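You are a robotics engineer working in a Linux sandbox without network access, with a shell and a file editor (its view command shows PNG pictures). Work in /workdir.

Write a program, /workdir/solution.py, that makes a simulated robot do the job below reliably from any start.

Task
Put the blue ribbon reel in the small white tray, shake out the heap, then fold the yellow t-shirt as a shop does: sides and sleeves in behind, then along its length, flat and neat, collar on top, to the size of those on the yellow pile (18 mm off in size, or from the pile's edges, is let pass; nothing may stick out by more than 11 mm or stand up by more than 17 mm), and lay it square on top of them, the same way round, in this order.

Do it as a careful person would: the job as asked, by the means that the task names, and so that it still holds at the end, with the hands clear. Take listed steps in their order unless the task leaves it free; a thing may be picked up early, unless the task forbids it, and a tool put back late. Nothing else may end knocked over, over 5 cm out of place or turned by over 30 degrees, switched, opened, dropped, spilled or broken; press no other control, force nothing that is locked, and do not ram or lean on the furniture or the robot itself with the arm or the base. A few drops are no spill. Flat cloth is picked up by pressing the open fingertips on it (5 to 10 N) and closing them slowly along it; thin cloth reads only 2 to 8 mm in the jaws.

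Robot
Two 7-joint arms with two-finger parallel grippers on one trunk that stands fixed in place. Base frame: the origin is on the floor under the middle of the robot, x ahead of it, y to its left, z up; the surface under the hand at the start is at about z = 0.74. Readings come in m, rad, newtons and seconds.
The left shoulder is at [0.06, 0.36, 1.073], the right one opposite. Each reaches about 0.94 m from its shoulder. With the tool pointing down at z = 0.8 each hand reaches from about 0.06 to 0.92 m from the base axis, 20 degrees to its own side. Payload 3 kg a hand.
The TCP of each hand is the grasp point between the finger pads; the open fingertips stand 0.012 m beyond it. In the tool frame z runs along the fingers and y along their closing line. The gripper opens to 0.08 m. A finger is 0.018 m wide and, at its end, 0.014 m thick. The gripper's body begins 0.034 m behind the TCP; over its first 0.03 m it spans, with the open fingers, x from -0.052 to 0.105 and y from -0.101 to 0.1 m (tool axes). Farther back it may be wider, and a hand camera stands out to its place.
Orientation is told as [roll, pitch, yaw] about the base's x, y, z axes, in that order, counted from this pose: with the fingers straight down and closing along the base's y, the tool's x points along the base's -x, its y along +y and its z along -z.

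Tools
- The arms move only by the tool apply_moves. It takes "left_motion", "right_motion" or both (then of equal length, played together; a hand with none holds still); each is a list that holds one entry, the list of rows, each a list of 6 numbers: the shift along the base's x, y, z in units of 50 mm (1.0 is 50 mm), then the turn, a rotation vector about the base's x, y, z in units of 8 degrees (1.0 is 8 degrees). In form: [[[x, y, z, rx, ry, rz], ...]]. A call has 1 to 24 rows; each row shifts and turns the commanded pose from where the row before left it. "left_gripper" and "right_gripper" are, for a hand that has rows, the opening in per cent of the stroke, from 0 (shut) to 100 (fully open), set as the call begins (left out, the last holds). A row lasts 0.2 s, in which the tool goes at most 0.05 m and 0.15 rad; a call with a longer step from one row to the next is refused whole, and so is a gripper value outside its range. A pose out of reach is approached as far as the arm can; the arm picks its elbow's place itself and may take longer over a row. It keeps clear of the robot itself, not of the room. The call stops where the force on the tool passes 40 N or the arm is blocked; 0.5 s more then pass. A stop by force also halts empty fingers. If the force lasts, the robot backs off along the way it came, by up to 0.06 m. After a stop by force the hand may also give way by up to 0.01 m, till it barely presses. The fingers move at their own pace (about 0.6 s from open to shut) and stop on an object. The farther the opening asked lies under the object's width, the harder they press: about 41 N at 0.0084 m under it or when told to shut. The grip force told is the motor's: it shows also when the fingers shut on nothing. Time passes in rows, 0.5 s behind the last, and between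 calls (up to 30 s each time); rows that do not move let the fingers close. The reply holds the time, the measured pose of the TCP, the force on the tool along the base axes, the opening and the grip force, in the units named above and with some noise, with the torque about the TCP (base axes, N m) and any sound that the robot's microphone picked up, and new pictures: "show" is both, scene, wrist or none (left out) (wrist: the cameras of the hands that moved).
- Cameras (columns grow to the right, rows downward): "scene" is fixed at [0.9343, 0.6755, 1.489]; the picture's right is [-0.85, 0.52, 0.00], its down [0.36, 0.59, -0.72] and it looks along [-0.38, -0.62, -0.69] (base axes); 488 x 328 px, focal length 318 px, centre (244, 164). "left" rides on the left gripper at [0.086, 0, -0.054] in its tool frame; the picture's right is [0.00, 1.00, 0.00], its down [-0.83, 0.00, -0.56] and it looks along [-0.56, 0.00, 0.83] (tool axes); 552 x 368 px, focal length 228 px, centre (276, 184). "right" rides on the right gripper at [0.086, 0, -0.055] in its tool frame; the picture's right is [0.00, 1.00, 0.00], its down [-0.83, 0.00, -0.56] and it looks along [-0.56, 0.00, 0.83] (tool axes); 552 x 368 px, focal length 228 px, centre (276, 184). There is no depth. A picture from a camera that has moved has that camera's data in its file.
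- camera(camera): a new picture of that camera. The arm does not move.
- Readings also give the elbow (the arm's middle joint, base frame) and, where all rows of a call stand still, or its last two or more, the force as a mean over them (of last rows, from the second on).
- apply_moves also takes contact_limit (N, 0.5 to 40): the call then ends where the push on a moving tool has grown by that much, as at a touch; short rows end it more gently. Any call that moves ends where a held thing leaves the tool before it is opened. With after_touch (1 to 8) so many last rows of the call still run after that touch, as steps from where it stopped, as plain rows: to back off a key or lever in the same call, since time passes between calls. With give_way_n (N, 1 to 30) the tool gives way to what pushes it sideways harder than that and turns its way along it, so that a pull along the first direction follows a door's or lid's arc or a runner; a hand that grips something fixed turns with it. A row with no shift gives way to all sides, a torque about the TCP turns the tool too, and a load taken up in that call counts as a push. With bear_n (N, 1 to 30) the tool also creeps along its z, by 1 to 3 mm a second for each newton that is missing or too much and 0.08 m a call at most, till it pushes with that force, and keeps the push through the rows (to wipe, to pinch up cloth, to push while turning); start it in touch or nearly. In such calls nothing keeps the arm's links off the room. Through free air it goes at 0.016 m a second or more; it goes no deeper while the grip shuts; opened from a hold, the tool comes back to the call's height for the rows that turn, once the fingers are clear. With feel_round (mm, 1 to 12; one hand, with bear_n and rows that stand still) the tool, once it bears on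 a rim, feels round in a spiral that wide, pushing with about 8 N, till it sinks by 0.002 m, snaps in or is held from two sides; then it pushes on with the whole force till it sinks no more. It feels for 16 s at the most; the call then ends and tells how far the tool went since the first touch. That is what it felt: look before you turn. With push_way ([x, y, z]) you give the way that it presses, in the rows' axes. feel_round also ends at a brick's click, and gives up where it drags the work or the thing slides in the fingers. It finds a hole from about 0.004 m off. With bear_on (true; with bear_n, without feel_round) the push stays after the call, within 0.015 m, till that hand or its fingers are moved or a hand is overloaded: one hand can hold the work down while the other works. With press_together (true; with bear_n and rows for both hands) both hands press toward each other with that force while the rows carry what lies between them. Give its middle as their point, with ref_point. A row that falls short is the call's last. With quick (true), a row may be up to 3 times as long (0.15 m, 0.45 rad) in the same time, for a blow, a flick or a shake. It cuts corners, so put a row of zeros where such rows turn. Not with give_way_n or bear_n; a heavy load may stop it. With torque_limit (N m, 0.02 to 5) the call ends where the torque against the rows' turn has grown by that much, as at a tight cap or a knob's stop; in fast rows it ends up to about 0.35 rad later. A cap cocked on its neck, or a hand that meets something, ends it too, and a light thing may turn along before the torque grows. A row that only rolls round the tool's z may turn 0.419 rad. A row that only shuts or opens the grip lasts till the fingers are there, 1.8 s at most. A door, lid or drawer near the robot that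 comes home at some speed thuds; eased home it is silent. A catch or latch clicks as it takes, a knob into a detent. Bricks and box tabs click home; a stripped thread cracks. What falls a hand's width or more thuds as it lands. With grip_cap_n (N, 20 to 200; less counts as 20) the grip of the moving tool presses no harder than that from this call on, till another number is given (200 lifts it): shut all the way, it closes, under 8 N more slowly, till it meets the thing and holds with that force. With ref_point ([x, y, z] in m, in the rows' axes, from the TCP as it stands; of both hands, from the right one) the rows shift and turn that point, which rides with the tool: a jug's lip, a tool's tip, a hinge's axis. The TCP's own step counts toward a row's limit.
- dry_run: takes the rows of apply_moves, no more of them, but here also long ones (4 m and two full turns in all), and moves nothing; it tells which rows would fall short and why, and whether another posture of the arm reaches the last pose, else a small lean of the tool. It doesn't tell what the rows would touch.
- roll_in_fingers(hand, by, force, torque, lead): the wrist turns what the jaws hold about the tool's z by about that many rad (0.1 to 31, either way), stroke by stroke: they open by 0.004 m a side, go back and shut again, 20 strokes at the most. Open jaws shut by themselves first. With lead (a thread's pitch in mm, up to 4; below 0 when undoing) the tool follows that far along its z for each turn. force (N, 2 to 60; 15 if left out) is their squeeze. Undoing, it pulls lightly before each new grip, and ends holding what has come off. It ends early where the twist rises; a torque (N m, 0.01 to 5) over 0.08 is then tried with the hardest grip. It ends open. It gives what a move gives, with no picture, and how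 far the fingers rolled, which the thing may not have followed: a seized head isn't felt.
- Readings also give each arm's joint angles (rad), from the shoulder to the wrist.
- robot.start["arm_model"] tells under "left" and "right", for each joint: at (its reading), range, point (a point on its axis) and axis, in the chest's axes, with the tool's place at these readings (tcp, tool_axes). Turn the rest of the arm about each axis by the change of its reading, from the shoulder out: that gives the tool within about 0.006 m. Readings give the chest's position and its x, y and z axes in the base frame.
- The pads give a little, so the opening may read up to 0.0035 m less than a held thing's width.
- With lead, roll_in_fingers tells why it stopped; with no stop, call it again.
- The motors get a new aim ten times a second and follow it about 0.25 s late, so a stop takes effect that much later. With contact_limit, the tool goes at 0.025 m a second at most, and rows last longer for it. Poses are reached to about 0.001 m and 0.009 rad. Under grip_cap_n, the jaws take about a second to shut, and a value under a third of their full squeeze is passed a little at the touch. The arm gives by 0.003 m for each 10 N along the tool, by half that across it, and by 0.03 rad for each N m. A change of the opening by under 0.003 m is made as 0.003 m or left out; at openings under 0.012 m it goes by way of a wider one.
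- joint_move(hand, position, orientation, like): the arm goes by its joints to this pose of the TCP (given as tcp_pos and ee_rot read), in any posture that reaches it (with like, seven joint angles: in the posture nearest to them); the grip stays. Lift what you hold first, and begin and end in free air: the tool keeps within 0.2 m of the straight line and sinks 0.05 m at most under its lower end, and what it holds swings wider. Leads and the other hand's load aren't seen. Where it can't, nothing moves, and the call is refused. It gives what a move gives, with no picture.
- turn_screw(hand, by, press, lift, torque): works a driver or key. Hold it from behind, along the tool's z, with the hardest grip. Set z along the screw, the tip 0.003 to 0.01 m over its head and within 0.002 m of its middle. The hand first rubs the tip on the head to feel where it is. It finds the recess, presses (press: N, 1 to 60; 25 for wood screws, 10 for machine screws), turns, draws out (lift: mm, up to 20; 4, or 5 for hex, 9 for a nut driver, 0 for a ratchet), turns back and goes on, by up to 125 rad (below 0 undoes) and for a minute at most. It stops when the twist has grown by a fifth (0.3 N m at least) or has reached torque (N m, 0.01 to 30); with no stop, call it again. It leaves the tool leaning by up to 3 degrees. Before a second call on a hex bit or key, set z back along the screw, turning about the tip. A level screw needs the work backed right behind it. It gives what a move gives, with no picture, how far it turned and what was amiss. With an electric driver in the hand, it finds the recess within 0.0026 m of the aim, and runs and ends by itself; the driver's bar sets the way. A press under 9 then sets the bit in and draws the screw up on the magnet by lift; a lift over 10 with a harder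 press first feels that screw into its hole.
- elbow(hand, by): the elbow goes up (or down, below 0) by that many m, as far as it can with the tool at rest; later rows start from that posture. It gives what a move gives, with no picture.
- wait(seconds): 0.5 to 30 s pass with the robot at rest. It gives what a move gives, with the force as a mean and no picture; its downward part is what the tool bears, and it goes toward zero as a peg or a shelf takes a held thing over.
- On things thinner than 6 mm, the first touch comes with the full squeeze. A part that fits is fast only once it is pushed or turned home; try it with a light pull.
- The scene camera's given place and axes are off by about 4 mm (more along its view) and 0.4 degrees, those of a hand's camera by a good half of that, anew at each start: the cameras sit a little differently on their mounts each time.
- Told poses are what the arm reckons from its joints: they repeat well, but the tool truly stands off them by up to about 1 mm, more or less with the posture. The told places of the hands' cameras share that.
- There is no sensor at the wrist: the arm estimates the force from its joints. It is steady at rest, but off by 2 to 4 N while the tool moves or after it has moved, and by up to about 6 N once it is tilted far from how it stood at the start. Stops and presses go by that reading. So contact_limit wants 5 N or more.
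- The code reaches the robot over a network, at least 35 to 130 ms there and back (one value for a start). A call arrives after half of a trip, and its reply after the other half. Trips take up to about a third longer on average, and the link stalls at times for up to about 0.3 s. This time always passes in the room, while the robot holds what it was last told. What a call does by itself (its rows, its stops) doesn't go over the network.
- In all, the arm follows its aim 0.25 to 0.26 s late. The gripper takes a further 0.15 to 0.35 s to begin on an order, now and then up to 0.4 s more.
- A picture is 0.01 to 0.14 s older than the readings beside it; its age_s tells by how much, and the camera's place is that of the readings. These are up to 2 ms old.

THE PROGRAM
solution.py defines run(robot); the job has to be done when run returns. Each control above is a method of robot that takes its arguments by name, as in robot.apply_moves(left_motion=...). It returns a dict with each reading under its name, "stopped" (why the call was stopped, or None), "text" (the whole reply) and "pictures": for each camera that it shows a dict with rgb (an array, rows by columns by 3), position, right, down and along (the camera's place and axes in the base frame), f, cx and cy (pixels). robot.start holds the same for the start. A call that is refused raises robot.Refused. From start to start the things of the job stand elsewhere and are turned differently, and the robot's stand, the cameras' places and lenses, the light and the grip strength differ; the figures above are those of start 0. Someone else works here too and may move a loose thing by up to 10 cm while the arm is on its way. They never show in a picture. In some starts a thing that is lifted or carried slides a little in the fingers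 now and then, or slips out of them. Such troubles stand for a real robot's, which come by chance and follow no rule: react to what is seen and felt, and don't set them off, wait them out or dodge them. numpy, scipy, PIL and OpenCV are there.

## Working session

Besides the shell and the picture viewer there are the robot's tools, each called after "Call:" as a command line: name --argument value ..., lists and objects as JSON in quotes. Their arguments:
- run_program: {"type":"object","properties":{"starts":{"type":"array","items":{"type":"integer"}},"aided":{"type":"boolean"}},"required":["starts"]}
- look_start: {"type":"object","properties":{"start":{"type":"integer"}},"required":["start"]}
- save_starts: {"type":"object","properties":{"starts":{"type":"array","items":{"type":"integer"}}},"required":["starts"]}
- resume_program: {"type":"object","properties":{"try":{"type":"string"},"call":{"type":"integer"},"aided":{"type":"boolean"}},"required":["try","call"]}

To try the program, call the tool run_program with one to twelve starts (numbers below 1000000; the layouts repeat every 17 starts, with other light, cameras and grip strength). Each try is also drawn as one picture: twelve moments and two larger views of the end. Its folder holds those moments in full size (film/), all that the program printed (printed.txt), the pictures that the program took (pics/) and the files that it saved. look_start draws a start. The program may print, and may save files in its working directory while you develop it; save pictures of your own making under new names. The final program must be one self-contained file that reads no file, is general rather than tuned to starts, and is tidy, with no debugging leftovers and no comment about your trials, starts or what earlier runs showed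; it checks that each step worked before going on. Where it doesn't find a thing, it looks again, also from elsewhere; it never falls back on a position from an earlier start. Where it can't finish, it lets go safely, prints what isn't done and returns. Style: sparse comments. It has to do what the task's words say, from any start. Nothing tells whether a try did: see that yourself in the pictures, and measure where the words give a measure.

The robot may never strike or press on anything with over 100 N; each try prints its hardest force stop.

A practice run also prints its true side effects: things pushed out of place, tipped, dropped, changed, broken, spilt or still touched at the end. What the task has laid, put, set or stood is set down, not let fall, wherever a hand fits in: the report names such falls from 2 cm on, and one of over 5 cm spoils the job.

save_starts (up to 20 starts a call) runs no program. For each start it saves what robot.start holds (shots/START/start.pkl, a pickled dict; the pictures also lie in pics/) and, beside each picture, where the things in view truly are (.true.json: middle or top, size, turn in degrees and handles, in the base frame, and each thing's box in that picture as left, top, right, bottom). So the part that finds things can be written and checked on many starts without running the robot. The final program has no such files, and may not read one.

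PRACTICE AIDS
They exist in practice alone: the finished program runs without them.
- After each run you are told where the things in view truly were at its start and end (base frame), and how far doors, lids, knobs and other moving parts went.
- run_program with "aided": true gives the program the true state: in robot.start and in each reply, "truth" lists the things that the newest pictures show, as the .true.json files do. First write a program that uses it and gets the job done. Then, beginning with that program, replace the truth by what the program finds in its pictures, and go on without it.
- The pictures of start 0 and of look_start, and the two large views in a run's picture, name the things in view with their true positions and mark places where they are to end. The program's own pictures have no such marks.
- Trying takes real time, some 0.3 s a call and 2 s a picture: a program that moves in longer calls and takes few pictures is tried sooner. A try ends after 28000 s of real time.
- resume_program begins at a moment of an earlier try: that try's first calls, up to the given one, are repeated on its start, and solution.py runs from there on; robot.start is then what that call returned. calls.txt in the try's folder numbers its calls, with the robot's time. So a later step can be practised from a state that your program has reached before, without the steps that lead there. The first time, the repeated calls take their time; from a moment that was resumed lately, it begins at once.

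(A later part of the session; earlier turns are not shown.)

```bash
cd /workdir && cat src/b_vision.py src/c_cloth.py
```

```text
CELL = 0.002
ORIGIN = np.array([0.1, -1.2])
SHAPE = (560, 1020)
GRID = ORIGIN + CELL * np.stack(np.indices(SHAPE), -1)
MAT_SIZE = np.array([0.30, 0.25])
PILE_SIZE = np.array([0.244, 0.215])
PILE_TOP = TABLE + 0.049
REEL_HEIGHT = 0.022
CORNERS = np.array([[1, 1], [-1, 1], [-1, -1], [1, -1]])

Box = namedtuple("Box", "centre yaw size")


def cells(points):
    """Base points as (column, row) of the map."""
    return ((np.asarray(points) - ORIGIN) / CELL)[..., ::-1]


def places(columns_rows):
    return ORIGIN + CELL * np.asarray(columns_rows, float)[..., ::-1]


def disc(radius):
    size = 2 * int(round(radius / CELL)) + 1
    return cv2.getStructuringElement(cv2.MORPH_ELLIPSE, (size, size))


def grown(mask, by):
    change = cv2.dilate if by > 0 else cv2.erode
    return change(mask.astype("u1"), disc(abs(by))) > 0


def painted(polygon):
    mask = np.zeros(SHAPE, "u1")
    cv2.fillPoly(mask, [np.round(cells(polygon) * 8).astype("i4")], 1, shift=3)
    return mask > 0


def axes(yaw):
    return np.array([heading(yaw), heading(yaw + 90)])


def corners(box, margin=0.0):
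    return placed(box, CORNERS * (box.size / 2 + margin))


def outlines(mask, least=0.0):
    """Outlines of a mask's patches in base coordinates, the largest first."""
    found = cv2.findContours(mask.astype("u1"), cv2.RETR_EXTERNAL, cv2.CHAIN_APPROX_NONE)[0]
    found = [line for line in found if cv2.contourArea(line) * CELL ** 2 > least]
    return [places(line[:, 0]) for line in sorted(found, key=cv2.contourArea, reverse=True)]


def bounds(points, yaw):
    local = points @ axes(yaw).T
    low, high = local.min(0), local.max(0)
    return Box((low + high) / 2 @ axes(yaw), yaw, high - low)


def enclosing(points, near_yaw=0.0):
    """The least rectangle round the points, its yaw within 45 degrees of the one given."""
    yaw = cv2.minAreaRect(np.asarray(points, "f4"))[2]
    return bounds(points, near_yaw + wrap(yaw - near_yaw, 90))


def local(frame, points):
    return (np.asarray(points) - frame.centre) @ axes(frame.yaw).T


def placed(frame, points):
    return frame.centre + np.asarray(points) @ axes(frame.yaw)


def distance_to(box, points):
    return length(np.maximum(np.abs(local(box, points)) - box.size / 2, 0))


def along(polygon, step):
    """Evenly spaced points round a polygon and its outward normals there."""
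    closed = np.vstack([polygon, polygon[:1]])
    run = np.r_[0, np.cumsum(length(np.diff(closed, axis=0)))]
    points = np.column_stack([np.interp(np.arange(0, run[-1], step), run, closed[:, k]) for k in (0, 1)])
    reach = max(1, int(round(0.008 / step)))
    tangents = np.roll(points, -reach, 0) - np.roll(points, reach, 0)
    normals = tangents[:, ::-1] * [1, -1] / np.maximum(length(tangents), 1e-9)[:, None]
    return points, normals * np.sign(np.sum(normals * (points - points.mean(0))))


def settle(edge, line, centre, yaw):
    """Draw a shape's edge (points, normals) onto a seen outline; also tells how much of it then matches."""
    seen, normals = along(line, 0.003)
    tree = cKDTree(np.hstack([seen, 0.025 * normals]))
    for limit in (0.03, 0.03, 0.025, 0.02, 0.02, 0.015, 0.015, 0.012, 0.012):
        points, outward = centre + edge[0] @ axes(yaw), edge[1] @ axes(yaw)
        distance, index = tree.query(np.hstack([points, 0.025 * outward]))
        weight = np.clip(1 - (distance / limit) ** 2, 0, 1)
        pivot = points.mean(0)
        arm = points - pivot
        slopes = np.column_stack([outward, arm[:, 0] * outward[:, 1] - arm[:, 1] * outward[:, 0]])
        errors = np.sum((seen[index] - points) * outward, axis=1)
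        normal = (slopes.T * weight) @ slopes + np.diag([0.5, 0.5, 0.005])
        change = np.linalg.solve(normal, (slopes.T * weight) @ errors)
        turn = np.degrees(change[2])
        centre, yaw = pivot + change[:2] + (centre - pivot) @ axes(turn), yaw + turn
    return centre, wrap(yaw), np.mean(distance < 0.015)


class Map:
    """A wrist picture as it falls on a level plane, sorted by colour."""

    def __init__(self, picture, z, held=False):
        offset = np.dstack([GRID, np.full(SHAPE, z)]) - picture["position"]
        depth = np.maximum(offset @ picture["along"], 1e-6)
        right, down = offset @ picture["right"] / depth, offset @ picture["down"] / depth
        column = picture["cx"] + picture["f"] * right - 0.5
        row = picture["cy"] + picture["f"] * down - 0.5
        height, width = picture["rgb"].shape[:2]
        fingers = down > 0.07 if held else (down > 0.24) & (np.abs(right) > 0.27)
        self.seen = (column > 1) & (column < width - 2) & (row > 1) & (row < height - 2) & ~fingers
        smooth = cv2.GaussianBlur(picture["rgb"].astype("f4"), (0, 0), 0.7)
        self.rgb = cv2.remap(smooth, column.astype("f4"), row.astype("f4"), cv2.INTER_LINEAR)
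        self.log = np.log(self.rgb + 4)
        self.warm = self.log[..., 1] - self.log[..., 2]
        self.green = self.log[..., 1] - self.log[..., 0]
        self.yellowness = np.minimum(self.warm + 2 * self.green, self.warm - 0.2)
        self.yellow = self.seen & (self.yellowness > 0.21)
        self.pink = self.seen & (self.warm < 0) & (self.green < -0.45)
        self.grey = self.seen & (np.abs(self.warm) < 0.25) & (np.abs(self.green) < 0.17)
        self.light = self.rgb.min(2)


def agreed(maps, test):
    """Where every map that sees a place passes the test."""
    passed = [test(view) | ~view.seen for view in maps]
    return np.all(passed, 0) & np.any([view.seen for view in maps], 0)


def find_pile(picture):
    """The mat, the top shirt on it (both with their yaw towards its collar) and how sure that is; or None."""
    low, high = Map(picture, TABLE + 0.008), Map(picture, PILE_TOP - 0.004)
    found = []
    for line in outlines(low.yellow | low.pink, 0.025):
        patch = painted(cv2.convexHull(line.astype("f4"))[:, 0])
        tops = outlines((high.yellow | high.pink) & grown(patch, 0.03), 0.02)
        if not tops or low.grey[grown(patch, 0.012) & ~grown(patch, 0.004)].mean() < 0.25:
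            continue
        top = enclosing(tops[0])
        whole = grown(patch, 0.005) | (low.grey & grown(patch, 0.06))
        rim = outlines(grown(grown(whole, -0.005), 0.005))[0]
        shape = corners(Box(np.zeros(2), 0, MAT_SIZE))
        centre, yaw, match = max((settle(along(shape, 0.006), rim, top.centre, top.yaw + turn) for turn in (0, 90)),
                                 key=lambda fit: fit[2])
        flower = high.pink & painted(corners(top))
        if flower.sum() > 100 and match > 0.5:
            if (GRID[flower].mean(0) - top.centre) @ heading(yaw) > 0:
                yaw = wrap(yaw + 180)
            found.append((Box(centre, yaw, MAT_SIZE), bounds(tops[0], yaw), match))
    return max(found, key=lambda pile: pile[2], default=None)


def find_edge(maps, axis, span, stretch):
    """The first clear line across an axis on the way through span, seen along stretch."""
    index = np.arange(*np.round((np.array(span) - ORIGIN[axis]) / CELL).astype(int),
                      1 if span[1] > span[0] else -1)
    first, last = np.round((np.array(stretch) - ORIGIN[1 - axis]) / CELL).astype(int)
    hits = looks = 0
    for view in maps:
        log, seen = np.moveaxis(view.log, axis, 0), np.moveaxis(view.seen, axis, 0)
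        log = cv2.blur(np.ascontiguousarray(log), (9, 3))
        change = (log[index + 4] - log[index - 4])[:, first:last]
        valid = (seen[index + 5] & seen[index - 5])[:, first:last]
        size = np.abs(change[..., 1] - change[..., 2]) + 0.5 * np.abs(change[..., 1])
        hits = hits + (np.minimum(size / 0.12, 1) * valid).sum(1)
        looks = looks + valid.sum(1)
    score = hits / np.maximum(looks, 60)
    if score.max() < 0.5:
        return None
    start = int(np.argmax(score > 0.85 * score.max()))
    return ORIGIN[axis] + CELL * index[start + int(np.argmax(score[start:start + 8]))]


def find_reel(picture, z, region):
    """Middle of the white flange with its dark bore, and how clearly it shows."""
    view = Map(picture, z)
    light = cv2.blur(view.light, (3, 3))
    flange = np.full(SHAPE, 255, "f4")
    for angle in range(0, 360, 30):
        shift = np.round(0.016 * heading(angle) / CELL).astype(int)
        flange = np.minimum(flange, np.roll(light * view.seen, shift, (0, 1)))
    score = np.where(region & view.seen, (flange - light) / np.percentile(light[view.seen], 99.9), 0)
    best = np.unravel_index(np.argmax(score), SHAPE)
    return GRID[best], score[best]


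def find_tray(picture, region, held=False):
    view = Map(picture, TABLE + 0.016, held)
    white = view.grey & region
    found = []
    for line in outlines(grown(grown(white, 0.006), -0.006), 0.007):
        box = enclosing(line)
        inside = painted(corners(box, -0.01))
        if np.abs(box.size - 0.12).max() < 0.025 and view.seen[painted(corners(box))].mean() > 0.9:
            found.append((np.median(view.light[inside]), box))
    return max(found, key=lambda item: item[0])[1] if found else None


# Half the outline of the flat shirt: from its middle towards the collar, and sideways.
HALF_SHIRT = np.array([[0.225, 0.0], [0.2375, 0.055], [0.196, 0.155], [0.108, 0.263], [0.035, 0.21],
                       [0.05, 0.173], [-0.2375, 0.168], [-0.2375, 0.0]])
SHIRT = np.vstack([HALF_SHIRT, HALF_SHIRT[-2:0:-1] * [1, -1]])
SHIRT_LENGTH = 0.485
FOLD = 0.099
STRIP_WIDTH = 0.205
# Places to hold it by: where they lie on the outline, and which way is outwards there.
MARKS = {"shoulder": ([0.219, FOLD], [1, 0]), "hem": ([-0.2375, FOLD], [-1, 0]),
         "corner": ([-0.2375, 0.168], [-1, 1]), "cuff": ([0.108, 0.263], [0.1, 1])}
PRINT = np.array([0.082, 0.0])
INSET = 0.018

Lie = namedtuple("Lie", "centre yaw match overlap")
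Grasp = namedtuple("Grasp", "own spot doubt")


def area(mask):
    return mask.sum() * CELL ** 2


def covered(mask, points):
    columns, rows = np.round(cells(points)).astype(int).T
    return mask[np.clip(rows, 0, SHAPE[0] - 1), np.clip(columns, 0, SHAPE[1] - 1)]


def sharpness(mask, points):
    """How little cloth lies round each of the points."""
    kernel = disc(0.05).astype("f4")
    return 1 - covered(cv2.filter2D(mask.astype("f4"), -1, kernel / kernel.sum()), points)


def inside_tip(mask, point):
    """Where to pinch the corner of the cloth that lies at a point of its outline."""
    cloth = GRID[mask]
    return point + 0.023 * unit(cloth[length(cloth - point) < 0.04].mean(0) - point)


def inside_edge(mask, point, outward):
    """Where to pinch the edge of the cloth that lies about at a point."""
    probes = point + np.outer(np.arange(-0.08, 0.08, 0.001), outward)
    probes = probes[covered(mask, probes)]
    return probes[-1] - INSET * outward if len(probes) else point


def farthest(line, direction):
    return line[np.argmax(line @ unit(direction))]


def folded(side):
    """Outline of the shirt with one side folded away."""
    shape = SHIRT.copy()
    shape[:, 1] = side * np.minimum(side * shape[:, 1], FOLD + 0.005)
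    return shape


def settled_lie(mask, shape, centre, yaw):
    centre, yaw, match = settle(along(shape, 0.006), outlines(mask)[0], centre, yaw)
    flat = painted(centre + shape @ axes(yaw))
    return Lie(centre, yaw, match, (flat & mask).sum() / (flat | mask).sum())


def fit_shirt(mask, shape=SHIRT):
    """The way a flat shirt would lie to match most of the patch's outline."""
    coarse, size = 3 * CELL, 60
    small = cv2.resize(mask[:558].astype("f4"), None, fx=1 / 3, fy=1 / 3, interpolation=cv2.INTER_AREA)
    trials = []
    for yaw in range(0, 360, 6):
        flat = np.zeros((2 * size + 1,) * 2, "u1")
        cv2.fillPoly(flat, [np.round(shape @ axes(yaw) / coarse + size)[:, ::-1].astype("i4")], 1)
        flat = flat.astype("f4")
        pattern = 1.06 * flat - cv2.GaussianBlur(flat, (0, 0), 3)
        score = cv2.matchTemplate(np.pad(small, size), pattern, cv2.TM_CCORR)
        place = np.array(np.unravel_index(score.argmax(), score.shape))
        trials.append((score.max(), ORIGIN + CELL + coarse * place, yaw))
    trials.sort(key=lambda trial: -trial[0])
    lies = [settled_lie(mask, shape, centre, yaw) for _, centre, yaw in trials[:12]]
    return max(lies, key=lambda lie: lie.match + lie.overlap)


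def shows_print(flower, lie):
    return area(flower & (length(GRID - placed(lie, PRINT)) < 0.085)) > 0.0001


def find_grasp(mask, lie, mark, side):
    """Where to pinch a mark of the shirt, going by the outline round about it."""
    point, outward = np.array(MARKS[mark]) * [1, side]
    line = outlines(mask)[0]
    points, normals = along(SHIRT, 0.004)
    close = length(points - point) < (0.15 if mark == "shoulder" else 0.11)
    near = Lie(*settle((points[close], normals[close]), line, lie.centre, lie.yaw), lie.overlap)
    guess, way = placed(near, point), unit(outward) @ axes(near.yaw)
    if mark in ("shoulder", "hem"):
        spot = inside_edge(mask, guess, way)
    else:
        spot = inside_tip(mask, line[np.argmax(line @ way - 0.5 * length(line - guess))])
    own = point - INSET * unit(outward)
    return Grasp(own, spot, 1 - near.match + 5 * length(spot - placed(near, own)))


def edge_line(mask, frame, side, stretch=(-0.2, 0.17)):
    """Slope and offset, within a frame, of the cloth's edge on one side, and how far it strays from straight."""
    points = local(frame, outlines(mask)[0])
    points = points[(points[:, 1] * side > 0.04) & (points[:, 0] > stretch[0]) & (points[:, 0] < stretch[1])]
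    if len(points) < 20:
        raise Trouble("an edge of the shirt was not found")
    fit = np.polyfit(*points.T, 1)
    return fit, np.abs(np.polyval(fit, points[:, 0]) - points[:, 1]).max()


def find_strip(mask, yaw):
    """The shirt with both sides folded in, and how far it is from a true rectangle."""
    line = outlines(mask)[0]
    box = enclosing(line, yaw)
    (upper, stray_up), (lower, stray_down) = (edge_line(mask, box, side) for side in (1, -1))
    slope, offset = (upper + lower) / 2
    taper, width = upper - lower
    strip = Box(placed(box, [0, offset]), box.yaw + np.degrees(slope), np.array([box.size[0], width]))
    beyond = np.abs(local(strip, line)[:, 1]).max() - width / 2
    return strip, max(stray_up, stray_down, beyond, abs(taper) * box.size[0] / 2)
```

```bash
cd /workdir && cat src/d_bench.py
```

```text
class Bench:
    """The table and where things stand on it."""

    def __init__(self, arms):
        self.arms = arms
        self.near = self.left = self.mat = self.pile = self.tray = self.eyes = None

    def views(self, y, spread=0.2, x=None):
        """Pictures from both hands, held side by side high over the table."""
        arms = self.arms
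        x = max(0.46, self.near + 0.17) if x is None else x
        station = {hand: (np.array([x, y + spread * SIDE[hand], 1.22]), turned(0, -10)) for hand in HANDS}
        try:
            arms.rise(HANDS, 0.88, 100)
            arms.move(station, grip=100)
        except Trouble:
            for hand in HANDS:
                arms.reset(hand)
            arms.move(station, grip=100)
        arms.right_elbows()
        pictures = [arms.picture(hand) for hand in HANDS]
        self.eyes = [picture["position"][:2] for picture in pictures]
        return pictures

    def park(self, hand):
        self.arms.rise([hand], 0.9)
        self.arms.move({hand: (np.array([0.44, 0.5 * SIDE[hand], 1.08]), turned())})

    def top(self, margin=0.0):
        """Where the table is, on the map."""
        x, y = GRID[..., 0], GRID[..., 1]
        return (x > self.near + margin) & (x < self.near + 0.75) & (y < self.left - margin)

    def note_pile(self, pictures):
        found = sorted(filter(None, map(find_pile, pictures)), key=lambda pile: -pile[2])
        found = [pile for pile in found if pile[2] > found[0][2] - 0.1]
        if found:
            yaw = bearing(sum(heading(mat.yaw) for mat, _, _ in found))
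            self.mat = Box(np.mean([mat.centre for mat, _, _ in found], 0), yaw, MAT_SIZE)
            middle = np.mean([top.centre for _, top, _ in found], 0)
            self.pile = Box((middle + self.mat.centre) / 2, yaw, found[0][1].size)
        return bool(found)

    def survey(self):
        for x, y in ((0.45, 0), (0.5, -0.15), (0.42, 0.15)):
            pictures = self.views(y, 0.28, x)
            if self.note_pile(pictures):
                maps = [Map(picture, TABLE) for picture in pictures]
                x, y = self.mat.centre
                self.left = find_edge(maps, 1, (y + 0.17, 0.8), (x - 0.15, x + 0.5))
                self.near = self.left and find_edge(maps, 0, (x, 0.15), (-0.6, self.left))
                if self.near:
                    return pictures
        raise Trouble("the pile and the table's edges were not found")

    def look_at_pile(self, expected=None):
        x, y = self.mat.centre if expected is None else expected
        for pictures in (lambda: self.views(np.clip(y, -0.25, 0.25), 0.16, max(x, 0.46)), lambda: self.views(0, 0.28)):
            pictures = pictures()
            if self.note_pile(pictures):
                return pictures
        raise Trouble("the pile was lost from sight")

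    def look_for_tray(self, pictures):
        region = self.top(-0.03) & ~painted(corners(self.mat, 0.02))
        for y in (None, -0.35, 0.0):
            if y is not None:
                pictures = self.views(y, 0.25)
            for picture in pictures[::-1]:
                self.tray = find_tray(picture, region) or self.tray
                if self.tray:
                    return
        raise Trouble("the tray was not found")

    def shirt_in(self, pictures):
        """The loose shirt's patch on the table and its print; None if it does not show."""
        maps = [Map(picture, TABLE + 0.004) for picture in pictures]
        for view, picture in zip(maps, pictures):
            eye, top = picture["position"], corners(self.pile, 0.016)
            shadow = eye[:2] + (top - eye[:2]) * (eye[2] - TABLE) / (eye[2] - PILE_TOP)
            view.seen &= ~painted(cv2.convexHull(np.vstack([top, shadow]).astype("f4"))[:, 0])
        cloth = agreed(maps, lambda view: view.yellow | view.pink) & self.top(-0.04)
        lines = outlines(grown(grown(grown(cloth, 0.004), -0.008), 0.004), 0.008)
        if not lines:
            return None
        mask = painted(lines[0])
        return mask, agreed(maps, lambda view: view.pink) & mask

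    def look_at_shirt(self, y, spread=0.2, x=None):
        for place in ((y, spread, x), (0.1, 0.28), (-0.25, 0.28)):
            pictures = self.views(*place)
            self.note_pile(pictures)
            found = self.shirt_in(pictures)
            if found:
                return found
        raise Trouble("the shirt was not found")

    def hidden(self, points, normals):
        """How far an outline faces away from the cameras, where it may be no more than a heap's skyline."""
        rays = points - np.array(self.eyes)[:, None]
        return np.maximum(np.sum(rays * normals, -1).min(0), 0)

    def crowding(self, points):
        """By how much a hand would lack room to pinch at the points."""
        return np.max([self.near + 0.015 - points[..., 0], points[..., 1] - self.left + 0.02,
                       0.11 - distance_to(self.pile, points), 0.04 - distance_to(self.tray, points),
                       0 * points[..., 0]], 0)


class Reel:
    hand = "right"

    def __init__(self, bench):
        self.bench, self.arms = bench, bench.arms

    def seen_in(self, picture, region):
        """Where the reel stands, on the pile or on the table; None if it is not seen."""
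        on_pile = painted(corners(self.bench.pile, 0.005))
        found = [(find_reel(picture, z + REEL_HEIGHT, region & part), z)
                 for z, part in ((PILE_TOP, on_pile), (TABLE, ~grown(on_pile, 0.02)))]
        (point, score), z = max(found, key=lambda item: item[0][1])
        return at(point, z) if score > 0.35 else None

    def in_tray(self, picture):
        inside = painted(corners(self.bench.tray, -0.02))
        return find_reel(picture, TABLE + 0.004 + REEL_HEIGHT, inside)[1] > 0.35

    def over(self, point, lean, height):
        rotation = turned(bearing(from_shoulder(self.hand, point)), lean)
        return {self.hand: (point + rotation.apply(UP) * height, rotation)}

    def pick(self, reel, lean):
        arms, hand = self.arms, self.hand
        for height in (0.13, 0.05, 0.05, 0.05):
            arms.move(self.over(reel + 0.015 * UP, lean, height), grip=100)
            seen = self.seen_in(arms.picture(hand), length(GRID - reel[:2]) < 0.16)
            if seen is None:
                raise Trouble("the reel was lost from sight")
            moved, reel = length(seen - reel), seen
            if height < 0.1 and moved < 0.01:
                break
        arms.move(*[self.over(reel + 0.015 * UP, lean, height) for height in (0.03, 0)], step=0.025)
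        arms.grip([hand], 0)
        self.check_grip()

    def check_grip(self):
        if not 0.018 < self.arms.gap(self.hand) < 0.056:
            raise Trouble("the reel is not in the hand")

    def put(self, lean):
        arms, hand, bench = self.arms, self.hand, self.bench
        z = TABLE + 0.019
        arms.rise([hand], 0.89)
        for _ in range(4):
            arms.move(self.over(at(bench.tray.centre, z), lean, 0.14))
            self.check_grip()
            bench.tray = find_tray(arms.picture(hand), length(GRID - bench.tray.centre) < 0.25, True) or bench.tray
            goal = at(bench.tray.centre, z)
            arms.move(self.over(goal, lean, 0.05))
            view = Map(arms.picture(hand), TABLE + 0.016, held=True)
            if view.grey[view.seen & painted(corners(bench.tray, -0.012))].mean() > 0.8:
                break
        else:
            raise Trouble("the tray was lost from sight")
        arms.move(self.over(goal + 0.014 * UP, lean, 0), step=0.025)
        arms.play({hand: [np.r_[-0.004 * UP, 0, 0, 0]] * 5}, contact_limit=5)
        arms.grip([hand], 80)
        arms.move(self.over(goal, lean, 0.16))

    def move_to_tray(self):
        bench, hand = self.bench, self.hand
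        pictures = bench.survey()
        for _ in range(5):
            bench.look_for_tray(pictures)
            if any(map(self.in_tray, pictures)):
                return
            found = [self.seen_in(picture, bench.top(-0.03)) for picture in pictures]
            reel = next((point for point in found if point is not None), None)
            try:
                if reel is None:
                    raise Trouble("the reel was not found")
                goal = self.over(at(bench.tray.centre, TABLE + 0.02), np.arange(19), 0)[hand]
                lean = np.argmin(np.maximum(strain(hand, *goal), 0.97))
                bench.park(other(hand))
                self.pick(reel, lean)
                self.put(lean)
                if self.in_tray(self.arms.picture(hand)):
                    return
            except Trouble as trouble:
                print("Trying the reel again:", trouble)
            pictures = bench.views(-0.1, 0.28)
            bench.note_pile(pictures)
        raise Trouble("the reel did not get into the tray")


class Mat:
    """Slides the mat with the pile on it, out of the way, up to the shirt and home again.

    The shirt is folded across the table with its collar to one side, and the pile is turned to match.
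    """

    GAP = 0.025

    def __init__(self, bench, side):
        self.bench, self.arms, self.side = bench, bench.arms, side
        self.home = bench.mat
        x = max(0.49, bench.near + 0.14)
        run = SHIRT_LENGTH / 2 + self.GAP + MAT_SIZE[0] / 2
        tray = corners(bench.tray)[:, 1].max()
        if side > 0:
            least = self.clear_of_tray(Box(np.array([x, -0.4]), 90, MAT_SIZE), [0, 1]).centre[1] + run + 0.005
            most, self.zone = bench.left - 0.255, min(0.15, bench.left - 0.3)
        else:
            least, most = tray + 0.26, bench.left - 0.09 - run
            self.zone = min(max(-0.15, tray + 0.29), bench.left - 0.565)
        # The arms fold the length most easily at two distances from the robot's middle.
        self.unease, y = min((abs(np.clip(y, least, most) - y), np.clip(y, least, most)) for y in (0.15 * side, 0.29 * side))
        self.folding_place = np.array([x, y])
        self.aside = self.clear_of_tray(Box(np.array([x, self.zone - 0.48 * side]), 90 * side, MAT_SIZE))
        midway = bearing(heading(self.home.yaw) + heading(self.aside.yaw))
        self.corner = max(CORNERS, key=lambda corner: (corner @ axes(midway))[1])

    def clear_of_tray(self, mat, way=(-1, 0)):
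        tray = self.bench.tray
        while min(distance_to(mat, corners(tray)).min(), distance_to(tray, corners(mat)).min()) < 0.032:
            mat = mat._replace(centre=mat.centre + 0.003 * np.array(way))
        return mat

    def cage(self, mat, out=0.0, up=0.0):
        """The hands with two opposite corners of the mat between their fingertips."""
        station = {}
        for hand in HANDS:
            corner = self.corner * SIDE[hand]
            inward = -unit(corner @ axes(mat.yaw))
            tips = placed(mat, corner * MAT_SIZE / 2) + inward * (0.0035 - out)
            _, rotation = level(hand, at(tips, TABLE + TIP), bearing(inward), 11, -10, 11)
            station[hand] = at(tips, TABLE + 0.0033 + up) + rotation.apply(UP) * TIP, rotation
        return station

    def way_to(self, goal):
        """The mat's poses on its way to a goal; it turns where it is farther from the tray."""
        mat, tray = self.bench.mat, self.bench.tray
        near, far = sorted((mat, goal), key=lambda box: distance_to(tray, box.centre))
        share = 0.4 if abs(wrap(mat.yaw - goal.yaw)) > 20 else 1
        via = near._replace(centre=near.centre + [0, share * (far.centre - near.centre)[1]])
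        way = [mat]
        for first, last in ((mat, via), (via, goal)):
            shift, turn = last.centre - first.centre, wrap(last.yaw - first.yaw)
            count = int(np.ceil(max(length(shift) / 0.05, abs(turn) / 7)))
            way += [Box(first.centre + shift * part, first.yaw + turn * part, MAT_SIZE)
                    for part in np.linspace(0, 1, count + 1)[1:]]
        return way

    def slide(self, way):
        arms, first, last = self.arms, way[0], way[-1]
        arms.move(self.cage(first, 0.04, 0.2), self.cage(first, 0.012, 0.07), self.cage(first, 0.012, 0.025), grip=35)
        arms.move(*[self.cage(first, 0.012, up) for up in (0.013, 0.006, 0.002, 0.001)])
        arms.move(self.cage(first, 0.006), *map(self.cage, way), step=0.026)
        arms.move(self.cage(last, 0.015, 0.003), self.cage(last, 0.03, 0.06), self.cage(last, 0.04, 0.15))

    def stands_at(self, goal, shift, turn):
        return length(self.bench.mat.centre - goal.centre) < shift and abs(wrap(self.bench.mat.yaw - goal.yaw)) < turn

    def bring(self, goal, shift=0.012, turn=3):
        """Slide the mat until it is seen to stand at the goal."""
        for _ in range(4):
            if self.stands_at(goal, shift, turn):
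                return
            try:
                self.slide(self.way_to(goal))
            except Trouble as trouble:
                print("Trying the mat again:", trouble)
            self.bench.look_at_pile(goal.centre)
        if not self.stands_at(goal, 2 * shift, 2 * turn):
            raise Trouble("the mat did not get to its place")

    def room(self, points):
        """How far points lie from where the mat and the hands will pass on their way aside."""
        way = self.way_to(self.aside)
        hands = [placed(mat, self.corner * side * (MAT_SIZE / 2 + 0.01)) for mat in way for side in (1, -1)]
        return np.min([distance_to(mat, points) for mat in way] + [length(points - hand) - 0.05 for hand in hands], 0)

    def in_the_way(self, mask):
        return self.room(outlines(mask)[0]).min() < 0.02

    def free_spot(self, hand):
        """Where a heap can wait while the mat is moved, and how much room it has there."""
        bench = self.bench
        spots = GRID[::10, ::10][bench.top(0.15)[::10, ::10]]
        spots = spots[(length(from_shoulder(hand, spots)) < 0.72) & (spots[:, 0] > 0.42)]
        room = np.minimum(np.minimum(self.room(spots), distance_to(bench.tray, spots)), 0.25)
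        best = np.argmax(room - 0.05 * length(spots - [0.6, self.zone]))
        return spots[best], room[best]

    def bother(self, heap):
        """How much trouble it is to work on this side."""
        if not self.in_the_way(heap):
            return self.unease
        return self.unease + 0.03 + max(0.17 - self.free_spot(hand_on(self.side))[1], 0)

    def bring_aside(self):
        self.bring(self.aside, 0.02, 6)

    def bring_to(self, strip):
        """Stand the pile in line with the strip, beyond its hem."""
        centre = placed(strip, [-(strip.size[0] + MAT_SIZE[0]) / 2 - self.GAP, 0])
        centre[1] = min(centre[1], self.bench.left - 0.07)
        self.bring(self.clear_of_tray(Box(centre, strip.yaw, MAT_SIZE)))

    def bring_home(self):
        self.bring(self.home, 0.018, 8)
```

```bash
cd /workdir && cat src/e_shirt.py src/f_run.py
```

```text
# Pairs of marks to hang the shirt by (the second on the same or the other side), how far it then hangs down,
# and how much less neatly it lies afterwards.
HOLDS = (("shoulder", "hem", 1, 0.37, 0.0), ("shoulder", "corner", 1, 0.39, 0.1), ("cuff", "corner", 1, 0.44, 0.6),
         ("corner", "corner", -1, 0.46, 0.0), ("cuff", "cuff", -1, 0.38, 0.7))
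LINE_DROP = 0.37


def bar(middle, width, angle=0.0, lean=0.0, towards=0.0):
    """Both hands side by side, their cameras outwards."""
    return {hand: (middle + at(heading(angle + 90), 0) * SIDE[hand] * width / 2,
                   turned(angle - 90 * SIDE[hand], lean, towards)) for hand in HANDS}


def apart(station, by):
    return {hand: (point + [0, by * SIDE[hand], 0], rotation) for hand, (point, rotation) in station.items()}


class Shirt:
    def __init__(self, bench, mat):
        self.bench, self.arms, self.mat = bench, bench.arms, mat
        self.side, self.zone = mat.side, mat.zone
        self.guesses = 0
        self.kept = 0
        self.turned_up = False
        self.misses = []

    def lift_by_tip(self, mask):
        """Pick the shirt up by a tip with one hand and shake it; returns that hand."""
        arms, bench = self.arms, self.bench
        line, normals = along(outlines(mask)[0], 0.003)
        merit = sharpness(mask, line) - 20 * bench.crowding(line) - 1.5 * bench.hidden(line, normals)
        for spot in self.misses:
            merit -= 0.5 * (length(line - spot) < 0.05)
        tips = np.column_stack([line, np.full(len(line), TABLE)])
        scores = {hand: merit - 6 * np.maximum(strain(hand, tips, turned()) - 1, 0) + 0.15 * SIDE[hand] * self.side
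                  for hand in HANDS}
        hand = max(HANDS, key=lambda hand: scores[hand].max())
        spot = inside_tip(mask, line[np.argmax(scores[hand])])
        self.misses.append(spot)
        bench.park(other(hand))
        arms.pinch({hand: level(hand, at(spot, TABLE + TIP), bearing(from_shoulder(hand, spot)))}, 70)
        top = np.array([bench.near + 0.2, min(spot[1], bench.left - 0.15), 1.38])
        arms.carry(*[{hand: (point, turned(-20 * SIDE[hand]))} for point in (at(spot, 0.9), at(top, 1.15), top)])
        arms.shake([hand], 3)
        self.misses.clear()
        return hand

    def set_down(self, hand, spot):
        self.arms.carry({hand: (at(spot, 1.36), turned(-20 * SIDE[hand]))})
        self.arms.move({hand: (at(spot, TABLE + 0.07), turned(-20 * SIDE[hand]))})
        self.arms.grip([hand], 70)

    def trail(self, hand):
        """Lay the shirt, hanging from one hand, out in a line."""
        near, side = self.bench.near, SIDE[hand]
        first = np.array([max(near + 0.04, 0.32), self.zone - 0.24 * side, 1.33])
        last = np.array([min(near + 0.44, 0.74), self.zone + 0.22 * side, TABLE + 0.035])
        self.arms.carry({hand: (first, turned(-38 * side))})
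        self.arms.carry({hand: (last, None)}, step=0.035)
        self.arms.grip([hand], 70)

    def pair_poses(self, left, right):
        """Poses that pinch across the line between two spots, and how awkward they are."""
        angle = wrap(bearing(left - right) - 90)
        poses = {hand: level(hand, at(spot, TABLE + TIP), angle - 90 * SIDE[hand])
                 for hand, spot in zip(HANDS, (left, right))}
        cost = sum(40 * max(strain(hand, *pose) - 1, 0) + 40 * self.bench.crowding(pose[0][:2])
                   for hand, pose in poses.items())
        return poses, cost + abs(angle) / 500 + 0.3 * max(abs(angle) - 108, 0) + 50 * max(0.25 - length(left - right), 0)

    def take(self, poses, opening=45):
        self.arms.move(lifted(poses, 0.96), grip=opening)
        self.arms.pinch(poses, opening)

    def span(self):
        left, right = self.arms.position("left"), self.arms.position("right")
        return (left + right) / 2, length(left - right), wrap(bearing(left - right) - 90)

    def hang(self, top, most):
        """Lift the shirt by both hands, draw it taut and shake it out; returns the hands' spacing."""
        middle, width, angle = self.span()
        self.arms.carry(*[bar(at(middle + (top - middle) * part, TABLE + (top[2] - TABLE) * up), width, angle * (1 - part))
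                          for part, up in ((0, 0.25), (0.3, 0.55), (0.65, 0.8), (1, 1))])
        if most > width + 0.015:
            count = int(np.ceil((most - width) / 0.02))
            hand = hand_on(-np.sign(top[1]))
            row = np.array([0, SIDE[hand] * (most - width) / count, 0, 0, 0, 0])
            taut = self.arms.play({hand: [row] * count}, contact_limit=7)
            width = self.span()[1] - (0.015 if taut else 0)
            self.arms.carry(bar(top, width))
        self.arms.shake(HANDS)
        return width

    def lay(self, end, way, width, drop, lean=0):
        """Draw the hanging shirt down onto the table, away from the robot (way 1) or towards it (-1)."""
        first = np.array([max(0.27, end[0] - way * (drop + 0.04)), end[1], TABLE + drop + 0.025])
        self.arms.carry(*[bar(first, width)] * 5, step=0.04)
        back = 90 + 90 * way
        self.arms.carry(bar(at(first + (at(end, 0) - first) * 0.6, first[2] - 0.67 * (first[2] - 0.785)), width),
                        bar(at(end - [way * 0.04, 0], TABLE + 0.045), width, 0, lean / 2, back),
                        bar(at(end, TABLE + 0.03), width, 0, lean, back), step=0.035)

    def stroke_off(self, way):
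        """Let go of a fold, stroking it outwards."""
        arms = self.arms
        arms.grip(HANDS, 30)
        upright = {hand: (arms.position(hand) + at(way * 0.02, 0.11), turned(-90 * SIDE[hand])) for hand in HANDS}
        arms.move(arms.shifted(at(way * 0.04, 0)), arms.shifted(at(way * 0.045, 0.035)), upright, step=0.03)

    def spread(self, poses, most, drop):
        """One round of shaking out: take two points, let the shirt hang and lay it out afresh."""
        arms, near = self.arms, self.bench.near
        self.take(poses, 50)
        far = max(near + 0.04, 0.34) + drop
        width = self.hang(np.array([max(far - drop + 0.03, 0.4), self.zone, TABLE + drop + 0.07]), most)
        aside = abs(self.zone) + 0.36 - width / 2
        far = min(far, 0.83, 0.06 + np.sqrt(0.86 ** 2 - aside ** 2))
        self.lay(np.array([far, self.zone]), 1, width, drop)
        arms.grip(HANDS, 55)
        arms.move(arms.shifted([0.015, 0, 0.05]), arms.shifted([0.015, 0, 0.11]))

    def spread_by_tips(self, mask):
        """Take what look like two corners: the ends of a line of cloth, or a held corner and the trailing one."""
        line = outlines(mask)[0][::3]
        apart = length(line[:, None] - line)
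        if apart.max() < 0.42 or self.guesses >= 3:
            self.guesses = self.kept = 0
            return self.trail(self.lift_by_tip(mask))
        if self.kept:
            old, new = farthest(line, [0.8, self.kept]), farthest(line, [-1, 0.35 * self.kept])
        else:
            old, new = sorted(line[list(np.unravel_index(apart.argmax(), apart.shape))], key=lambda tip: -tip[0])
        old, new = inside_tip(mask, old), inside_tip(mask, new)
        choices = {1: self.pair_poses(new, old), -1: self.pair_poses(old, new)}
        kept = min(choices, key=lambda side: choices[side][1])
        self.guesses += 1
        if choices[kept][1] > 3:
            self.guesses = 3
            return self.spread_by_tips(mask)
        self.spread(choices[kept][0], 0.62, 0.44)
        self.kept = kept

    def best_hold(self, grasps, face_up):
        """The hold that best leads on to a shirt lying face up with its collar to the chosen side."""
        choices = []
        for first, second, same, drop, untidy in HOLDS:
            for side in (1, -1):
                pair = grasps[first, side], grasps[second, side * same]
                for left, right in (pair, pair[::-1]):
                    across = unit(left.own - right.own)
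                    turns_over = (left.own + right.own) @ [across[1], -across[0]] < 0
                    collar = across[0] * self.side
                    rounds = 2.6 if collar < -0.7 else 1.3 if collar < 0.7 else float(face_up == turns_over)
                    poses, awkward = self.pair_poses(left.spot, right.spot)
                    doubt = left.doubt + right.doubt
                    choices.append((rounds + untidy + awkward + 3 * doubt, doubt + awkward / 4,
                                    (poses, length(left.own - right.own), drop)))
        return min(choices, key=lambda choice: choice[0])[1:]

    def fold_near_side(self, poses, most):
        """Lift the shirt by the line of the fold, so that the side hangs behind it, and lay it on that side."""
        x, y = self.mat.folding_place
        y -= 0.01 * self.side
        self.take(poses)
        width = self.hang(np.array([x + 0.06, y, TABLE + LINE_DROP + 0.06]), most)
        self.lay(np.array([x - FOLD, y]), -1, width, LINE_DROP, 22)
        self.stroke_off(np.array([-1.0, 0]))

    def look_closely(self):
        x, y = self.mat.folding_place
        return self.bench.look_at_shirt(y, 0.17, x + 0.03)

    def fold_far_side(self):
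        """Tuck the far side under in the same way; returns the strip."""
        near = self.side
        mask, flower = self.look_closely()
        lie = fit_shirt(mask, folded(near))
        if not shows_print(flower, lie):
            raise Trouble("the shirt does not lie face up")
        edge, stray = edge_line(mask, lie, near)
        ends = np.array([MARKS["shoulder"][0][0], MARKS["hem"][0][0]])
        offsets = near * np.polyval(edge, ends)
        if lie.overlap < 0.89 or stray > 0.01 or np.abs(offsets - FOLD - 0.005).max() > 0.018:
            raise Trouble("the first side is not folded neatly")
        spots = [inside_edge(mask, placed(lie, [end, near * (offset - STRIP_WIDTH)]), np.sign(end) * heading(lie.yaw))
                 for end, offset in zip(ends, offsets)]
        self.take(self.pair_poses(*sorted(spots, key=lambda spot: -spot[1]))[0])
        middle, width, angle = self.span()
        inward = -heading(angle)
        path = ((0.01, 0.05, 0), (0.08, 0.135, 0), (0.15, 0.175, 0), (0.19, 0.175, 0), (0.19, 0.175, 0),
                (0.17, 0.15, 0), (0.10, 0.09, 6), (0.04, 0.045, 15), (0.005, 0.031, 22))
        self.arms.carry(*[bar(at(middle[:2] + inward * way, TABLE + up), width + 0.004, angle, lean, angle + 180)
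                          for way, up, lean in path], step=0.028)
        self.stroke_off(-inward)
        strip, stray = find_strip(self.look_closely()[0], lie.yaw)
        if stray > 0.011 or abs(strip.size[1] - STRIP_WIDTH - 0.006) > 0.013 or strip.size[0] < SHIRT_LENGTH - 0.025:
            raise Trouble("the sides are not folded neatly")
        return strip

    def work_on(self, mask, flower):
        """Take the next step with the shirt as it lies; returns the strip once both sides are folded."""
        turned_up, self.turned_up = self.turned_up, False
        if area(mask) < 0.085:
            return self.spread_by_tips(mask)
        lie = fit_shirt(mask)
        grasps = {(mark, side): find_grasp(mask, lie, mark, side) for mark in MARKS for side in (1, -1)}
        face_up = shows_print(flower, lie) or turned_up
        line = grasps["shoulder", self.side], grasps["hem", self.side]
        poses, awkward = self.pair_poses(*[grasp.spot for grasp in line[::self.side]])
        if max(grasp.doubt for grasp in line) < 0.3 and awkward < 1 and lie.overlap > 0.68:
            self.guesses = self.kept = 0
            width = length(line[0].own - line[1].own)
            if face_up:
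                self.fold_near_side(poses, width)
                return self.fold_far_side()
            self.spread(poses, width, LINE_DROP)
            self.turned_up = True
            return None
        doubt, hold = self.best_hold(grasps, face_up)
        if doubt > 1.1 and lie.overlap < 0.75:
            return self.spread_by_tips(mask)
        self.guesses = self.kept = 0
        return self.spread(*hold)

    def let_go(self):
        """Lay down whatever a hand still holds, and open both."""
        arms = self.arms
        holders = [hand for hand in HANDS if arms.holding([hand]) and arms.position(hand)[2] > TABLE + 0.15]
        try:
            if len(holders) == 1:
                self.bench.park(other(holders[0]))
                arms.rise(holders, 1.3)
                self.trail(holders[0])
            elif holders:
                arms.move({hand: (at(arms.position(hand), TABLE + 0.1), None) for hand in HANDS})
        except Trouble as trouble:
            print("Letting go where the hands are:", trouble)
        self.kept = 0
        arms.grip(HANDS, 70)

    def make_room(self, mask):
        """Clear the table for spreading the shirt."""
        for _ in range(8):
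            if not self.mat.in_the_way(mask):
                return self.mat.bring_aside()
            try:
                hand = self.lift_by_tip(mask)
                self.set_down(hand, self.mat.free_spot(hand)[0])
            except Trouble as trouble:
                print("Trying the heap again:", trouble)
                self.arms.grip(HANDS, 70)
            mask, _ = self.bench.look_at_shirt(0, 0.25)
        raise Trouble("the heap could not be moved")

    def shake_out_and_fold_sides(self):
        for _ in range(16):
            mask, flower = self.bench.look_at_shirt(self.zone)
            try:
                strip = self.work_on(mask, flower)
                if strip:
                    return strip
            except Trouble as trouble:
                print("Shaking the shirt out again:", trouble)
                self.let_go()
        raise Trouble("the shirt would not lie flat")

    def across(self, far, middle, yaw, sideways, before=None):
        """Both hands on a line across the strip, one behind the other."""
        outward = yaw - 90 * self.side
        ways = {far: outward, other(far): outward + 180}
        tips = {hand: middle + at(heading(way), 0) * 0.09 for hand, way in ways.items()}
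        return tandem(tips, {hand: way + 180 for hand, way in ways.items()}, sideways, before)

    def length_fold(self, strip, pile, far, back):
        """From the strip's middle back over the collar half, then forwards until the fold lies on the pile's."""
        end = placed(pile, [0.012 - PILE_SIZE[0] / 2, 0])
        run, turn = length(end - strip.centre), wrap(pile.yaw - strip.yaw)
        stations = [self.across(far, at(strip.centre, TABLE), strip.yaw, 0)]
        for way, height, sideways in ((-0.005, 0.038, 9), (-back / 2, 0.108, 18), (-back, 0.158, 24),
                                      (-0.3 * back, 0.163, 24), (0.09, 0.148, 18), (0.18, 0.116, 18), (0.3, 0.11, 15),
                                      (run - 0.06, 0.1, 15), (run, 0.08, 12)):
            part = np.clip((way - 0.05) / 0.2, 0, 1)
            point = (1 - part) * placed(strip, [-way, 0]) + part * (end + heading(pile.yaw) * (run - way))
            stations.append(self.across(far, at(point, TABLE + height), strip.yaw + turn * part, sideways, stations[-1]))
        return stations

    def plan_length_fold(self, strip, pile):
        """The way in, the pinch and the fold."""
        best = hand_on(self.side if abs(strip.centre[1]) > 0.21 else -self.side)
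        plans = []
        for back, far in product((0.1, 0.07), (best, other(best))):
            poses, *path = self.length_fold(strip, pile, far, back)
            way_in = [apart(lifted(poses, 1.03), 0.16), apart(lifted(poses, 0.9), 0.13), lifted(poses, 0.87)]
            plans.append((self.arms.shortfall(*way_in, poses, *path), way_in, poses, path))
            if not plans[-1][0]:
                break
        return min(plans, key=lambda plan: plan[0])[1:]

    def fold_onto_pile(self, strip):
        """Fold the strip along its length, the hem half under, and draw it onto the pile."""
        arms = self.arms
        self.mat.bring_to(strip)
        pile = self.bench.pile
        way_in, poses, path = self.plan_length_fold(strip, pile)
        arms.move(*way_in, grip=55)
        arms.pinch(poses, 55, clear=0.016)
        arms.carry(*path, step=0.028)
        arms.grip(HANDS, 40)
        onward = -0.02 * heading(pile.yaw)
        clear = arms.shifted(at(onward, 0.09))
        arms.move(arms.shifted(at(onward, 0.005)), clear, step=0.03)
        arms.move(apart(clear, 0.14))


def run(robot):
    arms = Arms(robot)
    bench = Bench(arms)
    Reel(bench).move_to_tray()
    heap, _ = bench.look_at_shirt(0.1, 0.25)
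    mat = min(Mat(bench, 1), Mat(bench, -1), key=lambda mat: mat.bother(heap))
    shirt = Shirt(bench, mat)
    shirt.make_room(heap)
    strip = shirt.shake_out_and_fold_sides()
    shirt.fold_onto_pile(strip)
    bench.look_at_pile()
    mat.bring_home()
```

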